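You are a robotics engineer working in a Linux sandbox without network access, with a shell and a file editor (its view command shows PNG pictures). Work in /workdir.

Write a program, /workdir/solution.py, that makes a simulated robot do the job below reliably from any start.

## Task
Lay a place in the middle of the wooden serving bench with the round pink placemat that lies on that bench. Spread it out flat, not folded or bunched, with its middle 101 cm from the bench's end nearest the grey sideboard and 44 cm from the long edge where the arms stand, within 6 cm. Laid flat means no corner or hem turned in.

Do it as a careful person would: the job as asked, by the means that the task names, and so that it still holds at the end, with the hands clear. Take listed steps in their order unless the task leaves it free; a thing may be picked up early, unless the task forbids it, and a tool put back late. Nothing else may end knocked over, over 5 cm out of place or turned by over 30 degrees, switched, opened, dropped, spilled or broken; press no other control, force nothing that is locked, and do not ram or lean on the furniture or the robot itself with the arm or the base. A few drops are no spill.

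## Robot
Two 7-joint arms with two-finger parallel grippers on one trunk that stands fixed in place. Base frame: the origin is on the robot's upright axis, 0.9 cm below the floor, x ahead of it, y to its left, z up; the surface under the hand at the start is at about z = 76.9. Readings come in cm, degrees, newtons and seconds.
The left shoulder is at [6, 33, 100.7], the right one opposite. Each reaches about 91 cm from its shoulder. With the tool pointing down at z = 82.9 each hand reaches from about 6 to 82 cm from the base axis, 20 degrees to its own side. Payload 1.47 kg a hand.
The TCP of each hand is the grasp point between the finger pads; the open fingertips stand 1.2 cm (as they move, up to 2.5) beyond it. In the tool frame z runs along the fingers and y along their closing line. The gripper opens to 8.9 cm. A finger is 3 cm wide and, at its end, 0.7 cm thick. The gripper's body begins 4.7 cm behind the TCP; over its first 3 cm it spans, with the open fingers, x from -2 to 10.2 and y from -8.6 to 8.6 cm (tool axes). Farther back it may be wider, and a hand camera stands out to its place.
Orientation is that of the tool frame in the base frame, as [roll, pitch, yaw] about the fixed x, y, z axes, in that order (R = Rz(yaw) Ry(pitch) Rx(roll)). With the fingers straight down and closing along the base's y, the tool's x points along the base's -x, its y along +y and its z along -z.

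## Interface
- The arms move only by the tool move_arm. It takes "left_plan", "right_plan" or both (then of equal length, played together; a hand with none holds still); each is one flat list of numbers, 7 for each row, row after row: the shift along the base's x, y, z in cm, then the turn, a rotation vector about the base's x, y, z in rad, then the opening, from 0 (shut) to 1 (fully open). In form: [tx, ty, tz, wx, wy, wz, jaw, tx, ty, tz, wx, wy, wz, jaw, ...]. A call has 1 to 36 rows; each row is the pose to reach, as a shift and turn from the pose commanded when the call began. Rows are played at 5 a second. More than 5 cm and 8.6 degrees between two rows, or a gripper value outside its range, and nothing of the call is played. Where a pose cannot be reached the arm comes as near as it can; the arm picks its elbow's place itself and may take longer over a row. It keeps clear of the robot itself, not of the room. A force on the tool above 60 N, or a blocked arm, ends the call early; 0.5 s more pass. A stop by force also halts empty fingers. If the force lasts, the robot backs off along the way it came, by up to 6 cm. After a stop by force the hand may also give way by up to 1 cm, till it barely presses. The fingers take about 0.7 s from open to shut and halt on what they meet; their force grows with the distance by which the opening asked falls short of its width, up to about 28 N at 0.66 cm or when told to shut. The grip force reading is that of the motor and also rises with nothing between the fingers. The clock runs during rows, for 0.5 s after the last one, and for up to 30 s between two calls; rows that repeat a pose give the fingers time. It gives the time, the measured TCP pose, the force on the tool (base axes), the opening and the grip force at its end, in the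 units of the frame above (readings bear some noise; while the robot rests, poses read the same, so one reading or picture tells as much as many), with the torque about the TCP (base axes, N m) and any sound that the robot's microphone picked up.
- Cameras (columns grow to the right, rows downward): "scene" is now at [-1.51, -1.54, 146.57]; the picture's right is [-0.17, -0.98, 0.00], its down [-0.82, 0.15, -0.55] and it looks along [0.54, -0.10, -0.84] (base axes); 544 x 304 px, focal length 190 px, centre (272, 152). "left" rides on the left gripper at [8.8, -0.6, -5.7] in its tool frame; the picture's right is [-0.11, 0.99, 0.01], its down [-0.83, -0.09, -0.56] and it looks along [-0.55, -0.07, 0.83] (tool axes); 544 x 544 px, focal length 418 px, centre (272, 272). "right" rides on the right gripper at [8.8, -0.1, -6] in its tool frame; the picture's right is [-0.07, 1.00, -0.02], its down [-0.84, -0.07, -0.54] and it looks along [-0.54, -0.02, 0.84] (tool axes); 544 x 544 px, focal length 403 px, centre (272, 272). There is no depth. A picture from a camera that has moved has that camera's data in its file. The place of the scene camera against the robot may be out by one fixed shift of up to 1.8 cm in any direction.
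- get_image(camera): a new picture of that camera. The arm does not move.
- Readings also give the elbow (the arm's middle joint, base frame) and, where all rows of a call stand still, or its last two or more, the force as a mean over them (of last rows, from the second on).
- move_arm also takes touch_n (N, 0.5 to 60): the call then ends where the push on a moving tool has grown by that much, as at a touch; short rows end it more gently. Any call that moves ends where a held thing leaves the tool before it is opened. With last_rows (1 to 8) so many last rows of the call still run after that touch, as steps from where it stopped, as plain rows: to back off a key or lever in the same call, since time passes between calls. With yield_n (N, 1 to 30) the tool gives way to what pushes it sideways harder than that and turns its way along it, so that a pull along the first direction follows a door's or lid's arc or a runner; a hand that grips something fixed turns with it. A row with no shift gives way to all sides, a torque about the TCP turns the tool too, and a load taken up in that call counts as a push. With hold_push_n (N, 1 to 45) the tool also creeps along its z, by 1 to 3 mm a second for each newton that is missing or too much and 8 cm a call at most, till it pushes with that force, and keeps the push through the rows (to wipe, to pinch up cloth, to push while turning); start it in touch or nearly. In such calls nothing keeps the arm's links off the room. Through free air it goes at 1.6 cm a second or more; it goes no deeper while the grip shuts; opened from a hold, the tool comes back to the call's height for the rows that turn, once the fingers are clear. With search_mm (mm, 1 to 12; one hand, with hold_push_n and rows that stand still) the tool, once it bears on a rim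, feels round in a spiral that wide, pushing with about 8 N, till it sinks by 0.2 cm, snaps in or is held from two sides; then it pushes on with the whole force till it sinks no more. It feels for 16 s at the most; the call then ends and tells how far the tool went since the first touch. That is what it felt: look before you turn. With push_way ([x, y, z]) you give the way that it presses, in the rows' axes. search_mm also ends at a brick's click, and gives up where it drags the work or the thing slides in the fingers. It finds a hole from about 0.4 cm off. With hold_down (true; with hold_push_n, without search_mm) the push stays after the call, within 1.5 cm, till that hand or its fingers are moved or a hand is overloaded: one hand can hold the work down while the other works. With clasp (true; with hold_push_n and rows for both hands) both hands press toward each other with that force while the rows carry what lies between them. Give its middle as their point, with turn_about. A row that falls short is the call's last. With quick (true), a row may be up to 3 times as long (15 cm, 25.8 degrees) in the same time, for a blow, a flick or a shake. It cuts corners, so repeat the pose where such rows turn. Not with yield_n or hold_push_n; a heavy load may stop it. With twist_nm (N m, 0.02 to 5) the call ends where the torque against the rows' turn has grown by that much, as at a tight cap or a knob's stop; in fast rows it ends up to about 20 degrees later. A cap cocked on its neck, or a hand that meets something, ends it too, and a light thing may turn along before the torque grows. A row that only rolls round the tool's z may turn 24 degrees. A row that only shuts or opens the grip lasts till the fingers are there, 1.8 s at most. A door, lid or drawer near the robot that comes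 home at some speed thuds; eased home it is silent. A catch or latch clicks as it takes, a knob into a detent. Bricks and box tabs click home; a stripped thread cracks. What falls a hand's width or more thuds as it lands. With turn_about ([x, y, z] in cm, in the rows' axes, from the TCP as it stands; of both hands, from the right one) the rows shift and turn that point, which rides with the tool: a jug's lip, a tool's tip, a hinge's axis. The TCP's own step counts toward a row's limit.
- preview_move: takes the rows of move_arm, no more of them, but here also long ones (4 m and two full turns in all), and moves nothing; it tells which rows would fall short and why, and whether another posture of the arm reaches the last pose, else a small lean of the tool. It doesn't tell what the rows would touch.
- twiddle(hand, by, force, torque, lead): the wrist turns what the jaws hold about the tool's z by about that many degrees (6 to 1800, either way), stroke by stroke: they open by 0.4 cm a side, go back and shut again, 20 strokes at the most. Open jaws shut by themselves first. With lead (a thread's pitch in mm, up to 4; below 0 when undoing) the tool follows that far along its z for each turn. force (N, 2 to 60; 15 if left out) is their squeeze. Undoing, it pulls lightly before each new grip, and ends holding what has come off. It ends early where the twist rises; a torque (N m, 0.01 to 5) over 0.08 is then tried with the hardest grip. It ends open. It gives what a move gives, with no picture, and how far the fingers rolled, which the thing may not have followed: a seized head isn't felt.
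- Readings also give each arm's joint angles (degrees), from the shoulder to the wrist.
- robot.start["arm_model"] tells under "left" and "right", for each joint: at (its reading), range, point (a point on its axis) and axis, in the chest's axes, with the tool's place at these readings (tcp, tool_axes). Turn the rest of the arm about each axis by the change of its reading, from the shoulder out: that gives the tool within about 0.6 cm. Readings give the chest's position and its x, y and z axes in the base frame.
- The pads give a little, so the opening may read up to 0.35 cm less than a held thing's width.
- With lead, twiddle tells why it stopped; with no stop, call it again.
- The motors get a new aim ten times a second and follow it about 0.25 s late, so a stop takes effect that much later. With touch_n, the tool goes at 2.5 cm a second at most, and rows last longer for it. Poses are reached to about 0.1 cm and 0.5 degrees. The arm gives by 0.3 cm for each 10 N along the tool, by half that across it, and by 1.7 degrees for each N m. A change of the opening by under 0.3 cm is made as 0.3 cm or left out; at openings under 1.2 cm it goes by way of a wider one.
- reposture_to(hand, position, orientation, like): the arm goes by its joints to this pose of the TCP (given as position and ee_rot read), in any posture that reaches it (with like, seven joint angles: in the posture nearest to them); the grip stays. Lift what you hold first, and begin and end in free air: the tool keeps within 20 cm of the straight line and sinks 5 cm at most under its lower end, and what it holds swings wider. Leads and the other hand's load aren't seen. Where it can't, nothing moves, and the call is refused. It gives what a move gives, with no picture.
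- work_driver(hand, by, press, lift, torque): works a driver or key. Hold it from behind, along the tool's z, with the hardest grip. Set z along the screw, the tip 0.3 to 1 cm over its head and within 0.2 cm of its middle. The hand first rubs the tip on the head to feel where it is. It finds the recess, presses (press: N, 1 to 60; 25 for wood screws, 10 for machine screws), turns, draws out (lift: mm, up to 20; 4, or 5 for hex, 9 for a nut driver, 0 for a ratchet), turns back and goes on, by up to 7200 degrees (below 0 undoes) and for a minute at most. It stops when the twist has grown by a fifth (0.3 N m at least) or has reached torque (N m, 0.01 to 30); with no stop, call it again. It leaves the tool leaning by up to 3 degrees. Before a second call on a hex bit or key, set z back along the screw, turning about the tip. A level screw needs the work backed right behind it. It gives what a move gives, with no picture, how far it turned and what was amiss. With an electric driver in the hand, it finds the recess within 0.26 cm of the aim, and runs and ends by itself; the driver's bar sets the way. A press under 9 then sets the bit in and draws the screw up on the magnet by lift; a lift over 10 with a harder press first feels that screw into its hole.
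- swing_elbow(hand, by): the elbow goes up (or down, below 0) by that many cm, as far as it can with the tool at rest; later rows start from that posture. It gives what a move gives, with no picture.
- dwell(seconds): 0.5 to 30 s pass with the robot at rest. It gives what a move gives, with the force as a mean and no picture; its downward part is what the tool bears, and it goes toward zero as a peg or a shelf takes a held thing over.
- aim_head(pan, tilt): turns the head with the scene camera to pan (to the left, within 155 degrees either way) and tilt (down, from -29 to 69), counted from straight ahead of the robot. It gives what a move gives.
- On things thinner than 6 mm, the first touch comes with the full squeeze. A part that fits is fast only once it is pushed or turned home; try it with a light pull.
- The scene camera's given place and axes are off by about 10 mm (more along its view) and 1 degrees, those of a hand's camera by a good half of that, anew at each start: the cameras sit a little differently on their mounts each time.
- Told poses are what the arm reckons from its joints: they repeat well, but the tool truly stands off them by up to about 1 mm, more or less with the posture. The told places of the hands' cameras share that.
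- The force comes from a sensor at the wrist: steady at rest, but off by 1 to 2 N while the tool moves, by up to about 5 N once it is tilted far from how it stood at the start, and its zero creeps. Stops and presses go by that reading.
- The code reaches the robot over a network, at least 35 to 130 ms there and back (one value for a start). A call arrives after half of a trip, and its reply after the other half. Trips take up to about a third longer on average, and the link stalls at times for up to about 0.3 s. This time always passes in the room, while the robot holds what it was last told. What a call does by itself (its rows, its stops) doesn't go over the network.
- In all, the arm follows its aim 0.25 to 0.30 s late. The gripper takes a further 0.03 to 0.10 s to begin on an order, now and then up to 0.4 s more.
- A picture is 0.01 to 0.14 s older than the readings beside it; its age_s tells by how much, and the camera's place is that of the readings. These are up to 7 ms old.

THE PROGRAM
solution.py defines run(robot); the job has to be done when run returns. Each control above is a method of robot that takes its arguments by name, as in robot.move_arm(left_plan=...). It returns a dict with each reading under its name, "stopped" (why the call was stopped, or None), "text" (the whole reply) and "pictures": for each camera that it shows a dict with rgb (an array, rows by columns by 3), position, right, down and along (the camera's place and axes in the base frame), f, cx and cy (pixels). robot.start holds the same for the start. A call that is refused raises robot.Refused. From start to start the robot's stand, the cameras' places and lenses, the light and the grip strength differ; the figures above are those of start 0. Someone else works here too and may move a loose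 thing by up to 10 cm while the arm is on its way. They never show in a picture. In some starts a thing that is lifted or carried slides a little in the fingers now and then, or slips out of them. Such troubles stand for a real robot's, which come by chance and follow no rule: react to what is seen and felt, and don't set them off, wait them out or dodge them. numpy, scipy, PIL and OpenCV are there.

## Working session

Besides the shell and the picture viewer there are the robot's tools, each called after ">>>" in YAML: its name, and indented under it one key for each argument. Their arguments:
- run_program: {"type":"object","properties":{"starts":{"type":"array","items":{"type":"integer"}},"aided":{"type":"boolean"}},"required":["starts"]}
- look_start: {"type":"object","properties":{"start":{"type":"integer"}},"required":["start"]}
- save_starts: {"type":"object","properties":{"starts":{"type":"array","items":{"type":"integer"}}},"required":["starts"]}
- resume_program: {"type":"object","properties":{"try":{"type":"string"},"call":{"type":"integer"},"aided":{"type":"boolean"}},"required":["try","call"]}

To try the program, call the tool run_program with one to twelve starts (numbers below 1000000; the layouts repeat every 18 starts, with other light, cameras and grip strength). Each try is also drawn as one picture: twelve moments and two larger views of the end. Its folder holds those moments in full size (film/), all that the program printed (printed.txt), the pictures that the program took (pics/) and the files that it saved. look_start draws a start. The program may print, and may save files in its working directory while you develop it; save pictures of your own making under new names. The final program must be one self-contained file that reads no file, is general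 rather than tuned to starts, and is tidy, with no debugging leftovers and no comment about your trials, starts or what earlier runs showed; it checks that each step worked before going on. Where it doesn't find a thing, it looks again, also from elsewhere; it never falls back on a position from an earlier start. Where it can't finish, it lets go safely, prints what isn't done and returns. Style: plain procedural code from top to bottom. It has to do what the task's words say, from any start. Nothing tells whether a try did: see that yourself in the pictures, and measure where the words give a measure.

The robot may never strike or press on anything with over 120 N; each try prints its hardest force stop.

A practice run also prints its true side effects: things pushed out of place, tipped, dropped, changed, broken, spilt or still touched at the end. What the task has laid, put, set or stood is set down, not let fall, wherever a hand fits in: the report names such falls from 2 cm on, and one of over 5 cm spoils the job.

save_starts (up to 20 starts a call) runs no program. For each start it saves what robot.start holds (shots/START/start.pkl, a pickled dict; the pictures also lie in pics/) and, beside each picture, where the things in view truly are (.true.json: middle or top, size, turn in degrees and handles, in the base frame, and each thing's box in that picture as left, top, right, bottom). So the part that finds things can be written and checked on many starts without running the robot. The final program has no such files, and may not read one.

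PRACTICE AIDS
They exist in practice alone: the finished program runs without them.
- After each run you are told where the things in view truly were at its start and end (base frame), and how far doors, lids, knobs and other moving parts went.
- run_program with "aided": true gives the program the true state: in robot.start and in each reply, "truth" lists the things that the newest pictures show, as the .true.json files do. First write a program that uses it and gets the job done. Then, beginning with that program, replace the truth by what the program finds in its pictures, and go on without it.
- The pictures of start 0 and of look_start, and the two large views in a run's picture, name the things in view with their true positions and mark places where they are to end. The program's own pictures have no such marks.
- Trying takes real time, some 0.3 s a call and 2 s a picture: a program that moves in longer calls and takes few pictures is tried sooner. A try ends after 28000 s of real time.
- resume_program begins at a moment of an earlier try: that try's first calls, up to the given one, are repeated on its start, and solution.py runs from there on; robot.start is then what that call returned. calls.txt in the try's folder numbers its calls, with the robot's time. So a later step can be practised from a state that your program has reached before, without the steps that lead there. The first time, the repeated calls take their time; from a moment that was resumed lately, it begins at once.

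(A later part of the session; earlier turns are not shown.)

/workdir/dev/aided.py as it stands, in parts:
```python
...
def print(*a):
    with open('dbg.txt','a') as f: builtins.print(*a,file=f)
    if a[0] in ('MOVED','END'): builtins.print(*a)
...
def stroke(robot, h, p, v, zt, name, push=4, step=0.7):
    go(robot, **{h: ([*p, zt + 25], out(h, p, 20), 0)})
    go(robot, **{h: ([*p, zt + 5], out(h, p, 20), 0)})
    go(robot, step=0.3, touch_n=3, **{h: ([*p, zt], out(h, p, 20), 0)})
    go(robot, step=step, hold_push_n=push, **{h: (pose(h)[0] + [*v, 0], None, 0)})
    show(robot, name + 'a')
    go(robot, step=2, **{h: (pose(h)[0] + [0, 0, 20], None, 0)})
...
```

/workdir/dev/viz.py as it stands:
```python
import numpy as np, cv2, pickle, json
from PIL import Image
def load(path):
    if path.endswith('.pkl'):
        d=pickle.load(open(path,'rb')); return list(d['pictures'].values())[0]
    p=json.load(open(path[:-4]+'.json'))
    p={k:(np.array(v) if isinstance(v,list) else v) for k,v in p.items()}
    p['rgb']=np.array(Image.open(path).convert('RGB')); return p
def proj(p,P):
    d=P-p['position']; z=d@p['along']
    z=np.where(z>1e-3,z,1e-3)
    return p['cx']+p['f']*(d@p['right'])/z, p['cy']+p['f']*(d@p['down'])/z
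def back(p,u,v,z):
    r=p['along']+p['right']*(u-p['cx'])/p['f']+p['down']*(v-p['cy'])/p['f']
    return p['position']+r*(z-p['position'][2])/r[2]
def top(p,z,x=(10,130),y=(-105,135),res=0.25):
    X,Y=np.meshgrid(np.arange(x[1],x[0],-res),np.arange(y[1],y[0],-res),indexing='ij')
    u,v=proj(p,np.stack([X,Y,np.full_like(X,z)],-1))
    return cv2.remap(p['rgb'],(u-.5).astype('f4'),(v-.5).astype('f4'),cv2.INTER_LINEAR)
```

```bash
cd /workdir; cat > solution.py <<'EOF'
"""Lay the round pink placemat flat in the middle of the serving bench.

The hand cameras measure the bench's near edge and its end on the sideboard's side (the robot's
right), and find the mat. Shut fingertips press lightly on the mat and slide it, while the other
hand's camera watches it follow. The mat is measured again after every stroke.
Lengths are in cm, in the base frame.
"""
import cv2
import numpy as np
from scipy import ndimage
from scipy.signal import find_peaks
from scipy.spatial.transform import Rotation

FROM_END, FROM_EDGE, TOLERANCE = 101.0, 44.0, 6.0
CLOSE_ENOUGH = 1.5
ROUGH_HEIGHT = 77.0  # for aiming the first pictures; the bench's height is measured
EYE_HEIGHT = 138.0
TRAVEL_HEIGHT = 122.0
HOVER = 22.0
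PUSH, MAX_PUSH = 4.5, 12.0
MAX_STROKES = 12

HANDS = ("left", "right")
SIDE = {"left": 1, "right": -1}
SHOULDER = {"left": np.array([6.0, 33.0]), "right": np.array([6.0, -33.0])}
EASY_REACH, HANDOVER_REACH, MAX_REACH = 72.0, 76.0, 78.0
WRIST_REACH = 58.5  # up to here the elbow stays bent, high over what stands on the bench
WRIST_OFFSET, WRIST_TO_TCP = 7.6, 24.7
FINGERTIP = np.array([1.5, 0.0, 2.5])  # an edge of the shut fingertips, in the tool frame
TOOL_DOWN = Rotation.from_matrix(np.diag([-1.0, 1.0, -1.0]))
SHUT, OPEN = 0.0, 1.0

CELL = 0.25
GRID = np.stack(np.meshgrid(np.arange(0, 120, CELL), np.arange(-135, 75, CELL), indexing="ij"), -1)

# Where the camera stands and where it looks: the left seeks the near edge, the right the end.
SURVEY = {
    "left": [((40, 24), (42, 18)), ((42, 10), (46, 2)), ((34, 30), (32, 24)), ((52, 18), (56, 10))],
    "right": [((52, -52), (62, -76)), ((46, -68), (68, -86)), ((38, -74), (50, -102)), ((54, -40), (74, -66))],
}


class Unfinished(Exception):
    """The job cannot go on; the message says why."""


# ---------------------------------------------------------------- pictures

def turned(xy, angle):
    c, s = np.cos(angle), np.sin(angle)
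    return xy @ np.array([[c, s], [-s, c]])


def colours(pic, xy, z):
    """Log brightness, redness and blueness of the points xy at height z, and which are in view."""
    ray = np.dstack([xy, np.full(xy.shape[:2], z)]) - pic["position"]
    depth = np.maximum(ray @ pic["along"], 1e-3)
    u = (pic["cx"] - 0.5 + pic["f"] * (ray @ pic["right"]) / depth).astype(np.float32)
    v = (pic["cy"] - 0.5 + pic["f"] * (ray @ pic["down"]) / depth).astype(np.float32)
    rows, columns = pic["rgb"].shape[:2]
    seen = (u > 1) & (u < columns - 2) & (v > 1) & (v < rows - 2)
    if "fingertip" in pic:
        below = v - pic["fingertip"][1]
        seen &= (below < -15) | (abs(u - pic["fingertip"][0]) > 55 + 0.45 * below)
    logs = np.log(pic["rgb"].astype(np.float32) + 8)
    r, g, b = cv2.split(cv2.remap(logs, u, v, cv2.INTER_LINEAR, borderMode=cv2.BORDER_REPLICATE))
    return np.dstack([(r + g + b) / 3, r - g, b - g]), seen


def tints(pic, z):
    """Redness and blueness over GRID against the wood's, the commonest tint in view."""
    colour, seen = colours(pic, GRID, z)
    tint = cv2.GaussianBlur(colour, (0, 0), 1.2)[..., 1:]
    bins = np.arange(-1.2, 1.2, 0.02)
    counts = np.histogram2d(*tint[seen].T, bins=[bins, bins])[0]
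    peak = np.unravel_index(ndimage.gaussian_filter(counts, 2).argmax(), counts.shape)
    tint = tint - (bins[list(peak)] + 0.01)
    return tint[..., 0], tint[..., 1], seen


def find_mat(pic, z):
    """The pink disc in a picture: middle, radius and the rim's distance every 5 degrees; or None."""
    red, blue, seen = tints(pic, z)
    pink = seen & (blue > 0.13) & (red + blue > 0.22)
    pink_or_glare = seen & (blue > 0.13) & (red + blue > -0.1)
    outline = pink_or_glare & ndimage.binary_dilation(seen & (blue <= 0.13))
    points = GRID[outline]
    inward = np.dstack(np.gradient(ndimage.gaussian_filter(pink_or_glare.astype(np.float32), 4)))[outline]
    inward /= np.linalg.norm(inward, axis=1, keepdims=True) + 1e-9

    # Each point of the outline votes, on a 1 cm grid, for the middle that lies inward of it.
    coarse = GRID[::4, ::4]
    pink_share = ndimage.uniform_filter(pink[::4, ::4].astype(float), 25)
    most, middle, radius = 0, None, None
    for size in range(13, 26):
        cells = np.round(points + size * inward - coarse[0, 0])
        votes = np.histogram2d(*cells.T, bins=[np.arange(n + 1) for n in pink_share.shape])[0]
        votes = ndimage.gaussian_filter(votes, 1.5) * np.minimum(pink_share, 0.4)
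        if votes.max() > most:
            most, middle, radius = votes.max(), coarse.reshape(-1, 2)[votes.argmax()], size
    if middle is None:
        return None

    for band in (2.5, 1.8, 1.4, 1.4):
        distance = np.linalg.norm(points - middle, axis=1)
        faces_middle = ((middle - points) * inward).sum(1) > 0.9 * distance
        on_rim = points[faces_middle & (abs(distance - radius) < band)]
        if len(on_rim) < 100:
            return None
        fit = np.linalg.lstsq(np.c_[2 * on_rim, np.ones(len(on_rim))], (on_rim ** 2).sum(1), rcond=None)[0]
        middle, radius = fit[:2], np.sqrt(fit[2] + fit[:2] @ fit[:2])

    dx, dy = (on_rim - middle).T
    sector = (np.degrees(np.arctan2(dy, dx)) // 5).astype(int) % 72
    count = np.bincount(sector, minlength=72)
    rim = np.bincount(sector, np.hypot(dx, dy), 72) / np.where(count > 1, count, np.nan)
    inside = np.linalg.norm(GRID - middle, axis=-1) < radius
    if np.isfinite(rim).mean() < 0.45 or pink[inside].mean() < 0.3:
        return None
    return {"middle": middle, "radius": radius, "rim": rim, "whole": seen[inside].mean() > 0.995}


def rim_fault(mats):
    """The direction in which every view misses a stretch of the round rim; None if it lies flat."""
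    short = ~np.any([mat["rim"] > mat["radius"] - 0.9 for mat in mats], axis=0)
    stretch = ndimage.minimum_filter1d(short.astype(float), 4, mode="wrap")
    if not stretch.any():
        return None
    worst = ndimage.gaussian_filter1d(stretch, 4, mode="wrap").argmax()
    return turned(np.array([1.0, 0.0]), np.radians(5 * worst))


def seam_strength(colour, seen):
    """How much each point looks like part of a thin dark line that runs along the grid's rows."""
    light = cv2.blur(colour[..., 0], (5, 1))
    dark = cv2.morphologyEx(light, cv2.MORPH_BLACKHAT, np.ones((5, 1), np.uint8))
    return np.clip(dark / 0.2, 0, 1) * ndimage.binary_erosion(seen, iterations=3)


def plank_angle(pic, z):
    """The angle from the base's y axis to the seams between the bench's planks."""
    points = GRID[seam_strength(*colours(pic, GRID, z)) > 0.4]
    angles = np.radians(np.arange(-25, 25, 0.1))
    sharpness = []
    for angle in angles:
        counts = np.histogram(turned(points, -angle)[:, 0], 2400, (-60, 180))[0].astype(float)
        sharpness.append(np.square(ndimage.gaussian_filter1d(counts, 2, order=1)).sum())
    return angles[np.argmax(sharpness)]


def tint_steps(colour, seen):
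    """For each row, the change of tint across it that holds along most of its length."""
    tint = ndimage.uniform_filter(colour[..., 1:], (3, 13, 1))
    step = np.linalg.norm(np.roll(tint, 3, 0) - np.roll(tint, -3, 0), axis=-1)
    valid = ndimage.minimum_filter(seen, (9, 13))
    return np.array([np.percentile(s[v], 35) if v.sum() * CELL > 20 else 0 for s, v in zip(step, valid)])


def find_near_edge(colour, seen):
    """A cell on the near edge: a change of tint, a plank's width this side of the seams; or None."""
    strength = seam_strength(colour, seen).sum(1) / np.maximum(seen.sum(1), 30 / CELL)
    seams = find_peaks(strength, height=max(0.25, 0.4 * strength.max()), distance=4 / CELL)[0]
    steps = tint_steps(colour, seen)
    candidates = []
    for row in find_peaks(steps, height=0.06, distance=3 / CELL)[0]:
        beyond = seams[seams > row + 2 / CELL]
        if len(beyond) >= 2 and seams[0] > row - 2 / CELL and abs(2 * beyond[0] - beyond[1] - row) < 1.5 / CELL:
            candidates.append(row)
    if not candidates:
        return None
    row = max(candidates, key=lambda r: steps[r])
    return row, int(np.flatnonzero(seen[row]).mean())


def find_end(colour, seen):
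    """A cell on the bench's right end: a change of tint at which the seams stop; or None."""
    seam = seam_strength(colour, seen)
    length = np.maximum(seam - 0.25, 0).sum(1)
    seams = find_peaks(length, height=0.35 * length.max(), distance=8 / CELL)[0]
    if len(seams) < 2:
        return None
    darkness = seam[seams].sum(0) / np.maximum(seen[seams].sum(0), 1)
    on_bench = np.zeros_like(seen)
    on_bench[max(seams[0] - 40, 0):seams[-1] + 40] = True
    seen = seen & on_bench
    steps = tint_steps(colour.transpose(1, 0, 2), seen.T)
    candidates = []
    for column in find_peaks(steps, height=0.04, distance=3 / CELL)[0]:
        inner, outer = darkness[column + 2:column + 16], darkness[max(column - 24, 0):column - 3]
        if outer.size and inner.mean() > 0.25 and outer.mean() < 0.35 * inner.mean():
            candidates.append(column)
    if not candidates:
        return None
    column = max(candidates, key=lambda c: steps[c])
    return int(np.flatnonzero(seen[:, column]).mean()), column


def sight_edge(pic, finder):
    """The line of sight to a point on an edge of the bench, with the bench's angle; or None."""
    angle = plank_angle(pic, ROUGH_HEIGHT)
    grid = turned(GRID, angle)
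    cell = finder(*colours(pic, grid, ROUGH_HEIGHT))
    if cell is None:
        return None
    eye = np.asarray(pic["position"])
    return {"eye": eye, "slope": (grid[cell] - eye[:2]) / (eye[2] - ROUGH_HEIGHT), "angle": angle}


def sighted_point(sighting, z):
    return sighting["eye"][:2] + sighting["slope"] * (sighting["eye"][2] - z)


def place_on_bench(bench, z):
    """Where the mat's middle belongs, if the bench's top is at height z."""
    edge, end = (turned(np.mean([sighted_point(s, z) for s in bench[part]], axis=0), -bench["angle"])
                 for part in ("edge", "end"))
    return turned(np.array([edge[0] + FROM_EDGE, end[1] + FROM_END]), bench["angle"])


def height_from_views(pics, z):
    """The height at which two cameras' lines of sight to the mat's middle meet."""
    middles = [find_mat(pic, z)["middle"] for pic in pics]
    slopes = [(m - pic["position"][:2]) / (pic["position"][2] - z) for m, pic in zip(middles, pics)]
    spread = slopes[0] - slopes[1]
    return z + (middles[0] - middles[1]) @ spread / (spread @ spread)


def free_room(pairs, mats, z):
    """Over GRID, the distance to the nearest spot that no picture shows as bare wood or mat."""
    known = np.zeros(GRID.shape[:2], bool)
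    free = np.zeros(GRID.shape[:2], bool)
    for pics in pairs:
        for pic in pics:
            red, blue, seen = tints(pic, z)
            known |= seen
            free |= seen & (abs(red) < 0.13) & (abs(blue) < 0.17)
    for mat in mats:
        free |= np.linalg.norm(GRID - mat["middle"], axis=-1) < mat["radius"] + 1
    things = ndimage.binary_opening(known & ~free, np.ones((8, 8)))
    return ndimage.distance_transform_edt(~things) * CELL


# ---------------------------------------------------------------- planning

def overlap(room, radius, points):
    """How deep the mat, with a margin, would run into something with its middle at each point."""
    distance = ndimage.map_coordinates(room, ((points - GRID[0, 0]) / CELL).T, order=1, mode="nearest")
    return np.maximum(radius + 1 - distance, 0)


def choose_aim(room, radius, place):
    """The place itself, or a spot well within its tolerance that leaves room for what stands near."""
    shifts = np.mgrid[-4:4.1:0.5, -4:4.1:0.5].reshape(2, -1).T
    shifts = shifts[np.linalg.norm(shifts, axis=1) <= 3.5]
    cost = np.linalg.norm(shifts, axis=1) + 3 * overlap(room, radius, place + shifts)
    return place + shifts[cost.argmin()]


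def next_corner(room, radius, middle, aim, angle):
    """The next corner of a clear way: across into a lane, along the bench, across to the aim."""
    across = turned(np.array([1.0, 0.0]), angle)
    ways = []
    for lane in (0, 2, -2, 4, -4, 6):
        lane_end = aim + lane * across
        lane_start = middle + ((lane_end - middle) @ across) * across
        way = [middle]
        for corner, shortest in ((lane_start, 4), (lane_end, 6)):
            if np.linalg.norm(corner - way[-1]) > shortest and np.linalg.norm(lane_end - lane_start) > 6:
                way.append(corner)
        way.append(aim)
        points = np.vstack([np.linspace(a, b, 50) for a, b in zip(way, way[1:])])
        ways.append((overlap(room, radius, points).max(), abs(lane), way[1]))
    depth, _, corner = min(ways, key=lambda w: max(w[0], 0.5) + 0.1 * w[1])
    if depth > 3:
        raise Unfinished("something stands in the mat's way")
    return corner


def reach(hand, *points):
    return max(np.linalg.norm(point - SHOULDER[hand]) for point in points)


def press_point(hand, middle, radius, shift):
    """A spot ahead of the mat's middle, so that the mat trails, as near to it as reach allows."""
    spots = [middle + lead * shift / np.linalg.norm(shift) for lead in np.linspace(2, radius - 5.5, 12)]
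    return min(spots, key=lambda spot: max(reach(hand, spot, spot + shift), EASY_REACH))


def stroke_reach(hand, middle, radius, shift):
    spot = press_point(hand, middle, radius, shift)
    return reach(hand, spot, spot + shift)


def plan_stroke(middle, radius, corner):
    """The hand and shift of the next stroke: to the corner, or until the other hand can take over."""
    shift = corner - middle
    last, first = sorted(HANDS, key=lambda hand: reach(hand, corner))
    if stroke_reach(last, middle, radius, shift) <= MAX_REACH:
        return last, shift
    share = 1.0
    for part in np.arange(0.1, 1, 0.02):
        if stroke_reach(last, middle + part * shift, radius, (1 - part) * shift) <= HANDOVER_REACH:
            share = part
            break
    if stroke_reach(first, middle, radius, share * shift) > MAX_REACH:
        raise Unfinished("the mat is out of reach")
    return first, share * shift


def press_posture(hand, start, end):
    """The tool's orientation for a stroke, leaning no more than needed, and its TCP's height."""
    for lean in np.radians(np.arange(31)):
        if reach(hand, start, end) - WRIST_OFFSET * np.cos(lean) - WRIST_TO_TCP * np.sin(lean) <= WRIST_REACH:
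            break
    x, y = (start + end) / 2 - SHOULDER[hand]
    orientation = Rotation.from_euler("ZYZ", [np.arctan2(y, x), -lean, np.pi]) * TOOL_DOWN
    return orientation, FINGERTIP[0] * np.sin(lean) + FINGERTIP[2] * np.cos(lean)


# ---------------------------------------------------------------- moving and looking

def tool_pose(readings, hand):
    return (np.array(readings[hand + "_position"], float),
            Rotation.from_euler("xyz", readings[hand + "_ee_rot"], degrees=True))


def move(rig, targets, step=4.0, jaw=SHUT, **options):
    """Move hands straight to {hand: (position, orientation)}. True if a wanted touch ended it."""
    changes = {}
    for hand, (position, orientation) in targets.items():
        at, facing = tool_pose(rig["readings"], hand)
        changes[hand] = np.r_[position - at, (orientation * facing.inv()).as_rotvec()]
    rows = int(np.ceil(max(max(np.linalg.norm(c[:3]) / step, np.linalg.norm(c[3:]) / 0.13, 3)
                           for c in changes.values())))
    for done in range(0, rows, 36):
        shares = np.arange(1, min(36, rows - done) + 1) / rows
        plans = {hand + "_plan": [float(v) for share in shares for v in (*(share * change), jaw)]
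                 for hand, change in changes.items()}
        rig["readings"] = rig["robot"].move_arm(**plans, **options)
        if rig["readings"]["stopped"]:
            if "touch_n" in options:
                return True
            raise Unfinished("a move was " + rig["readings"]["stopped"])
    return False


def raise_hands(rig, jaw):
    targets = {}
    for hand in HANDS:
        position, orientation = tool_pose(rig["readings"], hand)
        targets[hand] = np.r_[position[:2], max(position[2], TRAVEL_HEIGHT)], orientation
    move(rig, targets, jaw=jaw)


def camera_mount(start, hand):
    """A hand camera's place and axes in the tool frame, and the fingertips' pixel in its picture."""
    pic = start["pictures"][hand]
    position, orientation = tool_pose(start, hand)
    place = orientation.inv().apply(pic["position"] - position)
    axes = orientation.inv() * Rotation.from_matrix(np.column_stack([pic["right"], pic["down"], pic["along"]]))
    tip = axes.inv().apply(FINGERTIP - place)
    return place, axes, np.array([pic["cx"], pic["cy"]]) + pic["f"] * tip[:2] / tip[2]


def view_pose(rig, hand, eye, spot, z):
    """The tool's pose with the camera over eye, and spot between picture top and fingertips."""
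    pic = rig["robot"].start["pictures"][hand]
    place, axes, tip = camera_mount(rig["robot"].start, hand)
    eye = np.r_[eye, EYE_HEIGHT]
    along = np.r_[spot, z] - eye
    along /= np.linalg.norm(along)
    right = np.cross(along, [1, 0, 0])
    right /= np.linalg.norm(right)
    pitch = (np.arctan((tip[1] - 15 - pic["cy"]) / pic["f"]) - np.arctan(pic["cy"] / pic["f"])) / 2
    camera = Rotation.from_matrix(np.column_stack([right, np.cross(along, right), along]))
    orientation = camera * Rotation.from_euler("x", pitch) * axes.inv()
    return eye - orientation.apply(place), orientation


def hand_picture(rig, hand):
    pic = rig["robot"].get_image(camera=hand)["pictures"][hand]
    return {**pic, "fingertip": camera_mount(rig["robot"].start, hand)[2]}


def survey_bench(rig):
    """Look at the near edge and the end until, for each, two views from different places agree."""
    jobs = {"left": ("edge", find_near_edge, 0), "right": ("end", find_end, 1)}
    earlier = {hand: [] for hand in HANDS}
    bench = {}
    for view in range(len(SURVEY["left"])):
        move(rig, {hand: view_pose(rig, hand, *SURVEY[hand][view], ROUGH_HEIGHT) for hand in HANDS})
        for hand, (part, finder, axis) in jobs.items():
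            new = None if part in bench else sight_edge(hand_picture(rig, hand), finder)
            if new is None:
                continue
            for old in earlier[hand]:
                gap = turned(sighted_point(new, ROUGH_HEIGHT) - sighted_point(old, ROUGH_HEIGHT), -new["angle"])
                if abs(gap[axis]) < 2.5 and abs(new["angle"] - old["angle"]) < np.radians(2):
                    bench[part] = [old, new]
            earlier[hand].append(new)
        if len(bench) == 2:
            return {**bench, "angle": np.mean([s["angle"] for s in bench["edge"] + bench["end"]])}
    raise Unfinished("the bench's near edge and end were not both found")


def glance_with_head(rig, z):
    """Roughly where the head camera sees the mat, or None."""
    for pan in (-10, -35, 20):
        rig["readings"] = rig["robot"].aim_head(pan=pan, tilt=45)
        mat = find_mat(rig["robot"].get_image(camera="scene")["pictures"]["scene"], z)
        if mat:
            return mat["middle"]
    return None


def look_with_both(rig, spot, z, attempt=0):
    """Pictures of a spot from its left and its right; each attempt looks from somewhere else."""
    x, y, apart = 54 - 5 * (attempt % 3), np.clip(spot[1], -28, 24), 26 + 5 * (attempt % 2)
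    move(rig, {hand: view_pose(rig, hand, (x, y + SIDE[hand] * apart), spot, z) for hand in HANDS})
    return [hand_picture(rig, hand) for hand in HANDS]


def look_at_mat(rig, expected, place, z, first_attempt=0):
    """Two pictures that show the whole mat, searching along the bench if it is not as expected."""
    spots = [] if expected is None else [expected]
    spots += [place + [0, shift] for shift in (0, -30, -60, 30)]
    for attempt in range(first_attempt, first_attempt + 8):
        if not spots:
            break
        pics = look_with_both(rig, spots.pop(0), z, attempt)
        mats = [mat for mat in (find_mat(pic, z) for pic in pics) if mat]
        if (len(mats) == 2 and any(mat["whole"] for mat in mats)
                and np.linalg.norm(mats[0]["middle"] - mats[1]["middle"]) < 8):
            return pics
        if mats:
            spots.insert(0, mats[0]["middle"])
    raise Unfinished("the mat was not found")


def measure_mat(pics, z):
    """The mat in each picture, and its mean middle and radius."""
    mats = [mat for mat in (find_mat(pic, z) for pic in pics) if mat]
    if not mats:
        raise Unfinished("the mat could not be measured")
    return mats, np.mean([mat["middle"] for mat in mats], axis=0), np.mean([mat["radius"] for mat in mats])


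def slide_mat(rig, hand, spot, shift, middle, z, doubt, push):
    """Press on the mat at spot and slide it by shift; its height z is known to within doubt.

    Returns the height that was felt and whether the fingers slipped. The stroke is left out or
    cut short where the other hand's camera does not see the mat where it should be.
    """
    watcher = "left" if hand == "right" else "right"
    end = spot + shift
    orientation, tcp_height = press_posture(hand, spot, end)
    eye = (54, SIDE[watcher] * max(SIDE[watcher] * spot[1] + 35, SIDE[watcher] * end[1] + 35, 5))
    move(rig, {watcher: view_pose(rig, watcher, eye, middle + shift / 2, z)})
    move(rig, {hand: (np.r_[spot, z + HOVER], orientation)})
    above = np.r_[spot, z + tcp_height + doubt]
    move(rig, {hand: (above, orientation)}, step=3)
    if np.linalg.norm(tool_pose(rig["readings"], hand)[0] - above) > 1.2:
        raise Unfinished("the hand could not get over the mat")
    if not move(rig, {hand: (above - [0, 0, 2 * doubt], orientation)}, step=0.2, touch_n=3):
        raise Unfinished("the fingers did not feel the bench")

    slipped = False
    before = find_mat(hand_picture(rig, watcher), z)
    if before and np.linalg.norm(before["middle"] - middle) < 3:
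        move(rig, {hand: tool_pose(rig["readings"], hand)}, hold_push_n=push)
        felt = tool_pose(rig["readings"], hand)[0][2] - tcp_height
        parts = int(np.ceil(np.linalg.norm(shift) / 12))
        for share in np.arange(1, parts + 1) / parts:
            position, facing = tool_pose(rig["readings"], hand)
            move(rig, {hand: (np.r_[spot + share * shift, position[2]], facing)}, step=0.5, hold_push_n=push)
            mat = find_mat(hand_picture(rig, watcher), z)
            slipped = bool(mat) and np.linalg.norm(mat["middle"] - before["middle"] - share * shift) > 3
            if slipped or not mat:
                break
        z = felt
    position, facing = tool_pose(rig["readings"], hand)
    move(rig, {hand: (np.r_[position[:2], z + HOVER], facing)}, step=2.5)
    return z, slipped


# ---------------------------------------------------------------- the job

def lay_place(rig):
    # Up and clear of everything, then half of the turn that brings the cameras to the far side.
    raise_hands(rig, OPEN)
    move(rig, {hand: (np.array([42, SIDE[hand] * 33, TRAVEL_HEIGHT]),
                      Rotation.from_euler("z", SIDE[hand] * np.pi / 2) * TOOL_DOWN) for hand in HANDS})

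    bench = survey_bench(rig)
    place = place_on_bench(bench, ROUGH_HEIGHT)
    pics = look_at_mat(rig, glance_with_head(rig, ROUGH_HEIGHT), place, ROUGH_HEIGHT)
    z = seen_height = height_from_views(pics, ROUGH_HEIGHT)

    push, smoothings = PUSH, 0
    for strokes in range(MAX_STROKES + 1):
        place = place_on_bench(bench, z)
        mats, middle, radius = measure_mat(pics, z)
        pairs = [pics]
        if np.linalg.norm(place - middle) > TOLERANCE:
            pairs.append(look_with_both(rig, place, z))
        room = free_room(pairs, mats, z)
        aim = choose_aim(room, radius, place)

        if np.linalg.norm(aim - middle) > CLOSE_ENOUGH and strokes < MAX_STROKES:
            hand, shift = plan_stroke(middle, radius, next_corner(room, radius, middle, aim, bench["angle"]))
            spot = press_point(hand, middle, radius, shift)
        else:
            if rim_fault(mats) is not None:
                mats += measure_mat(look_at_mat(rig, middle, place, z, first_attempt=5), z)[0]
            fault = rim_fault(mats)
            if fault is None:
                break
            if smoothings == 2 or strokes == MAX_STROKES:
                raise Unfinished("the mat does not lie flat")
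            # Draw out a ruck or a turned hem by stroking outward on the side that falls short.
            smoothings += 1
            spot, shift = middle + (radius - 7) * fault, 3 * fault
            hand = min(HANDS, key=lambda h: reach(h, spot, spot + shift))

        z, slipped = slide_mat(rig, hand, spot, shift, middle, z, 6 if z == seen_height else 2, push)
        if slipped:
            push = min(push + 3, MAX_PUSH)
        moved = tool_pose(rig["readings"], hand)[0][:2] - spot
        pics = look_at_mat(rig, middle + moved, place, z)

    off = turned(middle - place, -bench["angle"])
    if np.linalg.norm(off) > TOLERANCE:
        raise Unfinished(f"the mat lies {np.linalg.norm(off):.1f} cm from its place")
    print(f"The mat lies flat, its middle {FROM_END + off[1]:.1f} cm from the bench's end "
          f"and {FROM_EDGE + off[0]:.1f} cm from its near edge.")


def run(robot):
    rig = {"robot": robot, "readings": robot.start}
    try:
        lay_place(rig)
    except (Unfinished, robot.Refused) as reason:
        print(f"The place is not laid: {reason}.")
    try:
        raise_hands(rig, SHUT)
        raise_hands(rig, OPEN)
    except (Unfinished, robot.Refused) as reason:
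        print(f"The hands are not clear: {reason}.")
EOF
cp solution.py dev/v1.py; python3 -c "import solution"
```

```text
(no output)
```

>>> run_program:
  starts: [3,231,11]

```text
start 3: the program ran to its end; ended at 95 s after 52 calls; force stops 0; side effects: none; picture: runs/011_start3/film.png
truly, at the start (base frame, cm): round placemat middle [74.7, -28.4, 75.4], its own corners [[88.7, -40.5, 75.4], [86.8, -14.4, 75.4], [60.7, -16.3, 75.4], [62.6, -42.5, 75.4]], 100% lying open; serving bench middle top [71.7, 19.0, 75.3], turned 94.0 degrees; flamingo figure middle [44.4, -16.4, 87.7], turned 109.0 degrees; plastic cup middle [45.8, -2.6, 80.3], turned 143.0 degrees; succulent middle [39.6, -28.4, 80.5], turned 130.0 degrees; plastic cup middle [36.5, 23.1, 80.3], turned 118.0 degrees; plastic cup middle [48.1, 11.9, 80.3], turned 124.0 degrees; plastic cup middle [37.8, 34.2, 80.3], turned 38.0 degrees; water jug middle [37.2, 50.5, 85.8], turned 114.0 degrees
truly, at the end (base frame, cm): round placemat middle [72.0, 19.9, 75.4], its own corners [[84.7, 6.6, 75.4], [85.3, 32.7, 75.4], [59.2, 33.3, 75.4], [58.6, 7.1, 75.4]], 100% lying open; serving bench middle top [71.7, 19.0, 75.3], turned 94.0 degrees
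The mat lies flat, its middle 101.1 cm from the bench's end and 43.7 cm from its near edge.

start 231: the program ran to its end; ended at 93 s after 51 calls; force stops 0; side effects: none; picture: runs/011_start231/film.png
truly, at the start (base frame, cm): round placemat middle [69.4, -37.7, 75.2], its own corners [[81.7, -51.5, 75.2], [83.2, -25.4, 75.2], [57.0, -23.9, 75.2], [55.6, -50.1, 75.2]], 100% lying open; serving bench middle top [72.5, 9.7, 75.1], turned 87.0 degrees; plastic cup middle [46.8, 19.1, 80.1], turned 86.0 degrees; plastic cup middle [40.6, 6.9, 80.1], turned 122.0 degrees; flamingo figure middle [40.1, -19.7, 87.6], turned 97.0 degrees; plastic cup middle [38.5, 28.4, 80.1], turned 60.0 degrees; plastic cup middle [47.0, -7.0, 80.1], turned 54.0 degrees; succulent middle [38.4, -41.5, 80.4], turned 74.0 degrees; water jug middle [42.4, 45.4, 85.6], turned 107.0 degrees; bud vase middle [30.4, -54.3, 82.6], turned 84.0 degrees
truly, at the end (base frame, cm): round placemat middle [72.0, 9.3, 75.2], its own corners [[83.7, -5.0, 75.2], [86.4, 20.9, 75.2], [60.3, 23.6, 75.2], [57.7, -2.4, 75.2]], 100% lying open; serving bench middle top [72.5, 9.7, 75.1], turned 87.0 degrees; flamingo figure middle [40.1, -19.7, 87.6], turned 97.0 degrees
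The mat lies flat, its middle 101.1 cm from the bench's end and 43.5 cm from its near edge.

start 11: the program ran to its end; ended at 86 s after 51 calls; force stops 0; side effects: none; picture: runs/011_start11/film.png
truly, at the start (base frame, cm): round placemat middle [67.1, -38.3, 76.1], its own corners [[79.6, -52.0, 76.1], [80.7, -25.9, 76.1], [54.6, -24.7, 76.1], [53.4, -50.8, 76.1]], 100% lying open; serving bench middle top [69.7, 9.1, 76.0], turned 87.0 degrees; plastic cup middle [43.0, 3.7, 81.0], turned 109.0 degrees; plastic cup middle [45.6, 19.6, 81.0], turned 97.0 degrees; flamingo figure middle [33.3, -18.3, 88.5], turned 79.0 degrees; succulent middle [35.2, -39.3, 81.3], turned 50.0 degrees; plastic cup middle [44.0, 30.3, 81.0], turned 92.0 degrees; plastic cup middle [43.3, -8.0, 81.0], turned 60.0 degrees; bud vase middle [36.7, -55.7, 83.5], turned 70.0 degrees; water jug middle [39.2, 44.5, 86.5], turned 107.0 degrees
truly, at the end (base frame, cm): round placemat middle [69.2, 9.1, 76.1], its own corners [[81.7, -4.5, 76.1], [82.8, 21.6, 76.1], [56.7, 22.7, 76.1], [55.5, -3.4, 76.1]], 100% lying open; serving bench middle top [69.7, 9.1, 76.0], turned 87.0 degrees
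The mat lies flat, its middle 101.1 cm from the bench's end and 43.9 cm from its near edge.
```

View /workdir/runs/011_start3/film.png

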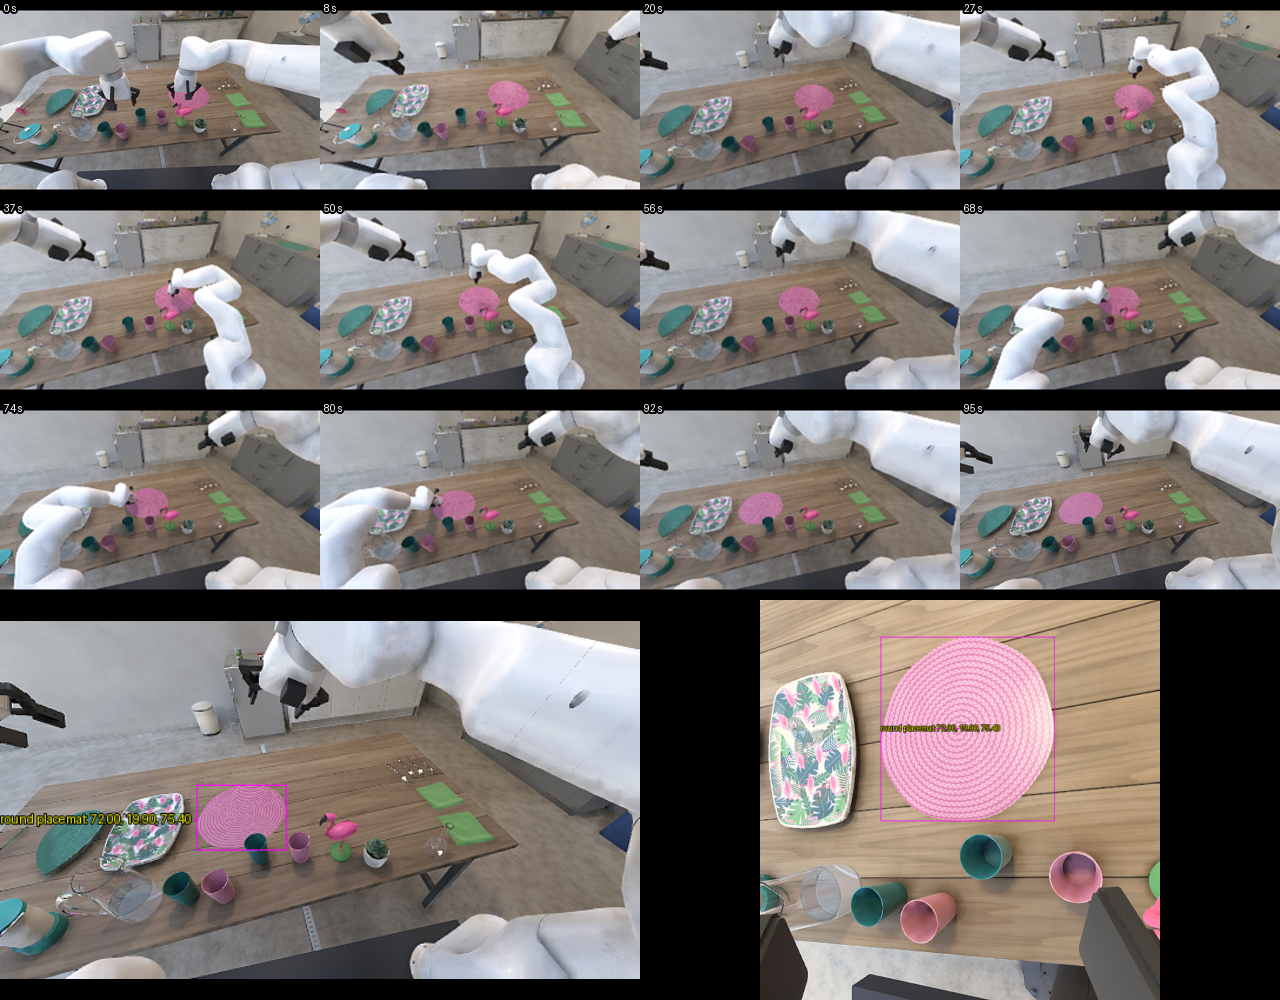

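```bash
cd /workdir; cat > dev/sheet.py <<'EOF'
import sys,glob; sys.path.insert(0,'dev'); sys.path.insert(0,'.')
from viz import *; import solution as so
run=sys.argv[1]; z=float(sys.argv[2]); s=run.split('start')[1].strip('/')
st=pickle.load(open(f'shots/{s}/start.pkl','rb'))
ims=[]
for f in sorted(glob.glob(run+'/pics/*.png')):
    cam=f.split('_')[-1][:-4]
    if cam=='scene' or '/000_' in f: continue
    p=load(f); p['fingertip']=tip=so.camera_mount(st,cam)[2]; im=p['rgb'].copy()
    cv2.polylines(im,[np.int32([tip+[-55-.45*250,250],tip+[-48,-15],tip+[48,-15],tip+[55+.45*250,250]])],False,(255,255,0),2)
    m=so.find_mat(p,z)
    if m:
        for i,r in enumerate(m['rim']):
            if np.isfinite(r):
                a=np.radians(5*i+2.5); u,v=proj(p,np.r_[m['middle']+r*np.array([np.cos(a),np.sin(a)]),z]); cv2.circle(im,(int(u),int(v)),3,(0,0,255),-1)
    ims.append(cv2.resize(im,(250,250),interpolation=cv2.INTER_AREA))
while len(ims)%7: ims.append(ims[0]*0)
Image.fromarray(np.vstack([np.hstack(ims[i:i+7]) for i in range(0,len(ims),7)])).save('pics/m.png')
EOF
python3 dev/sheet.py runs/011_start11 76.2
```

```text
(no output)
```

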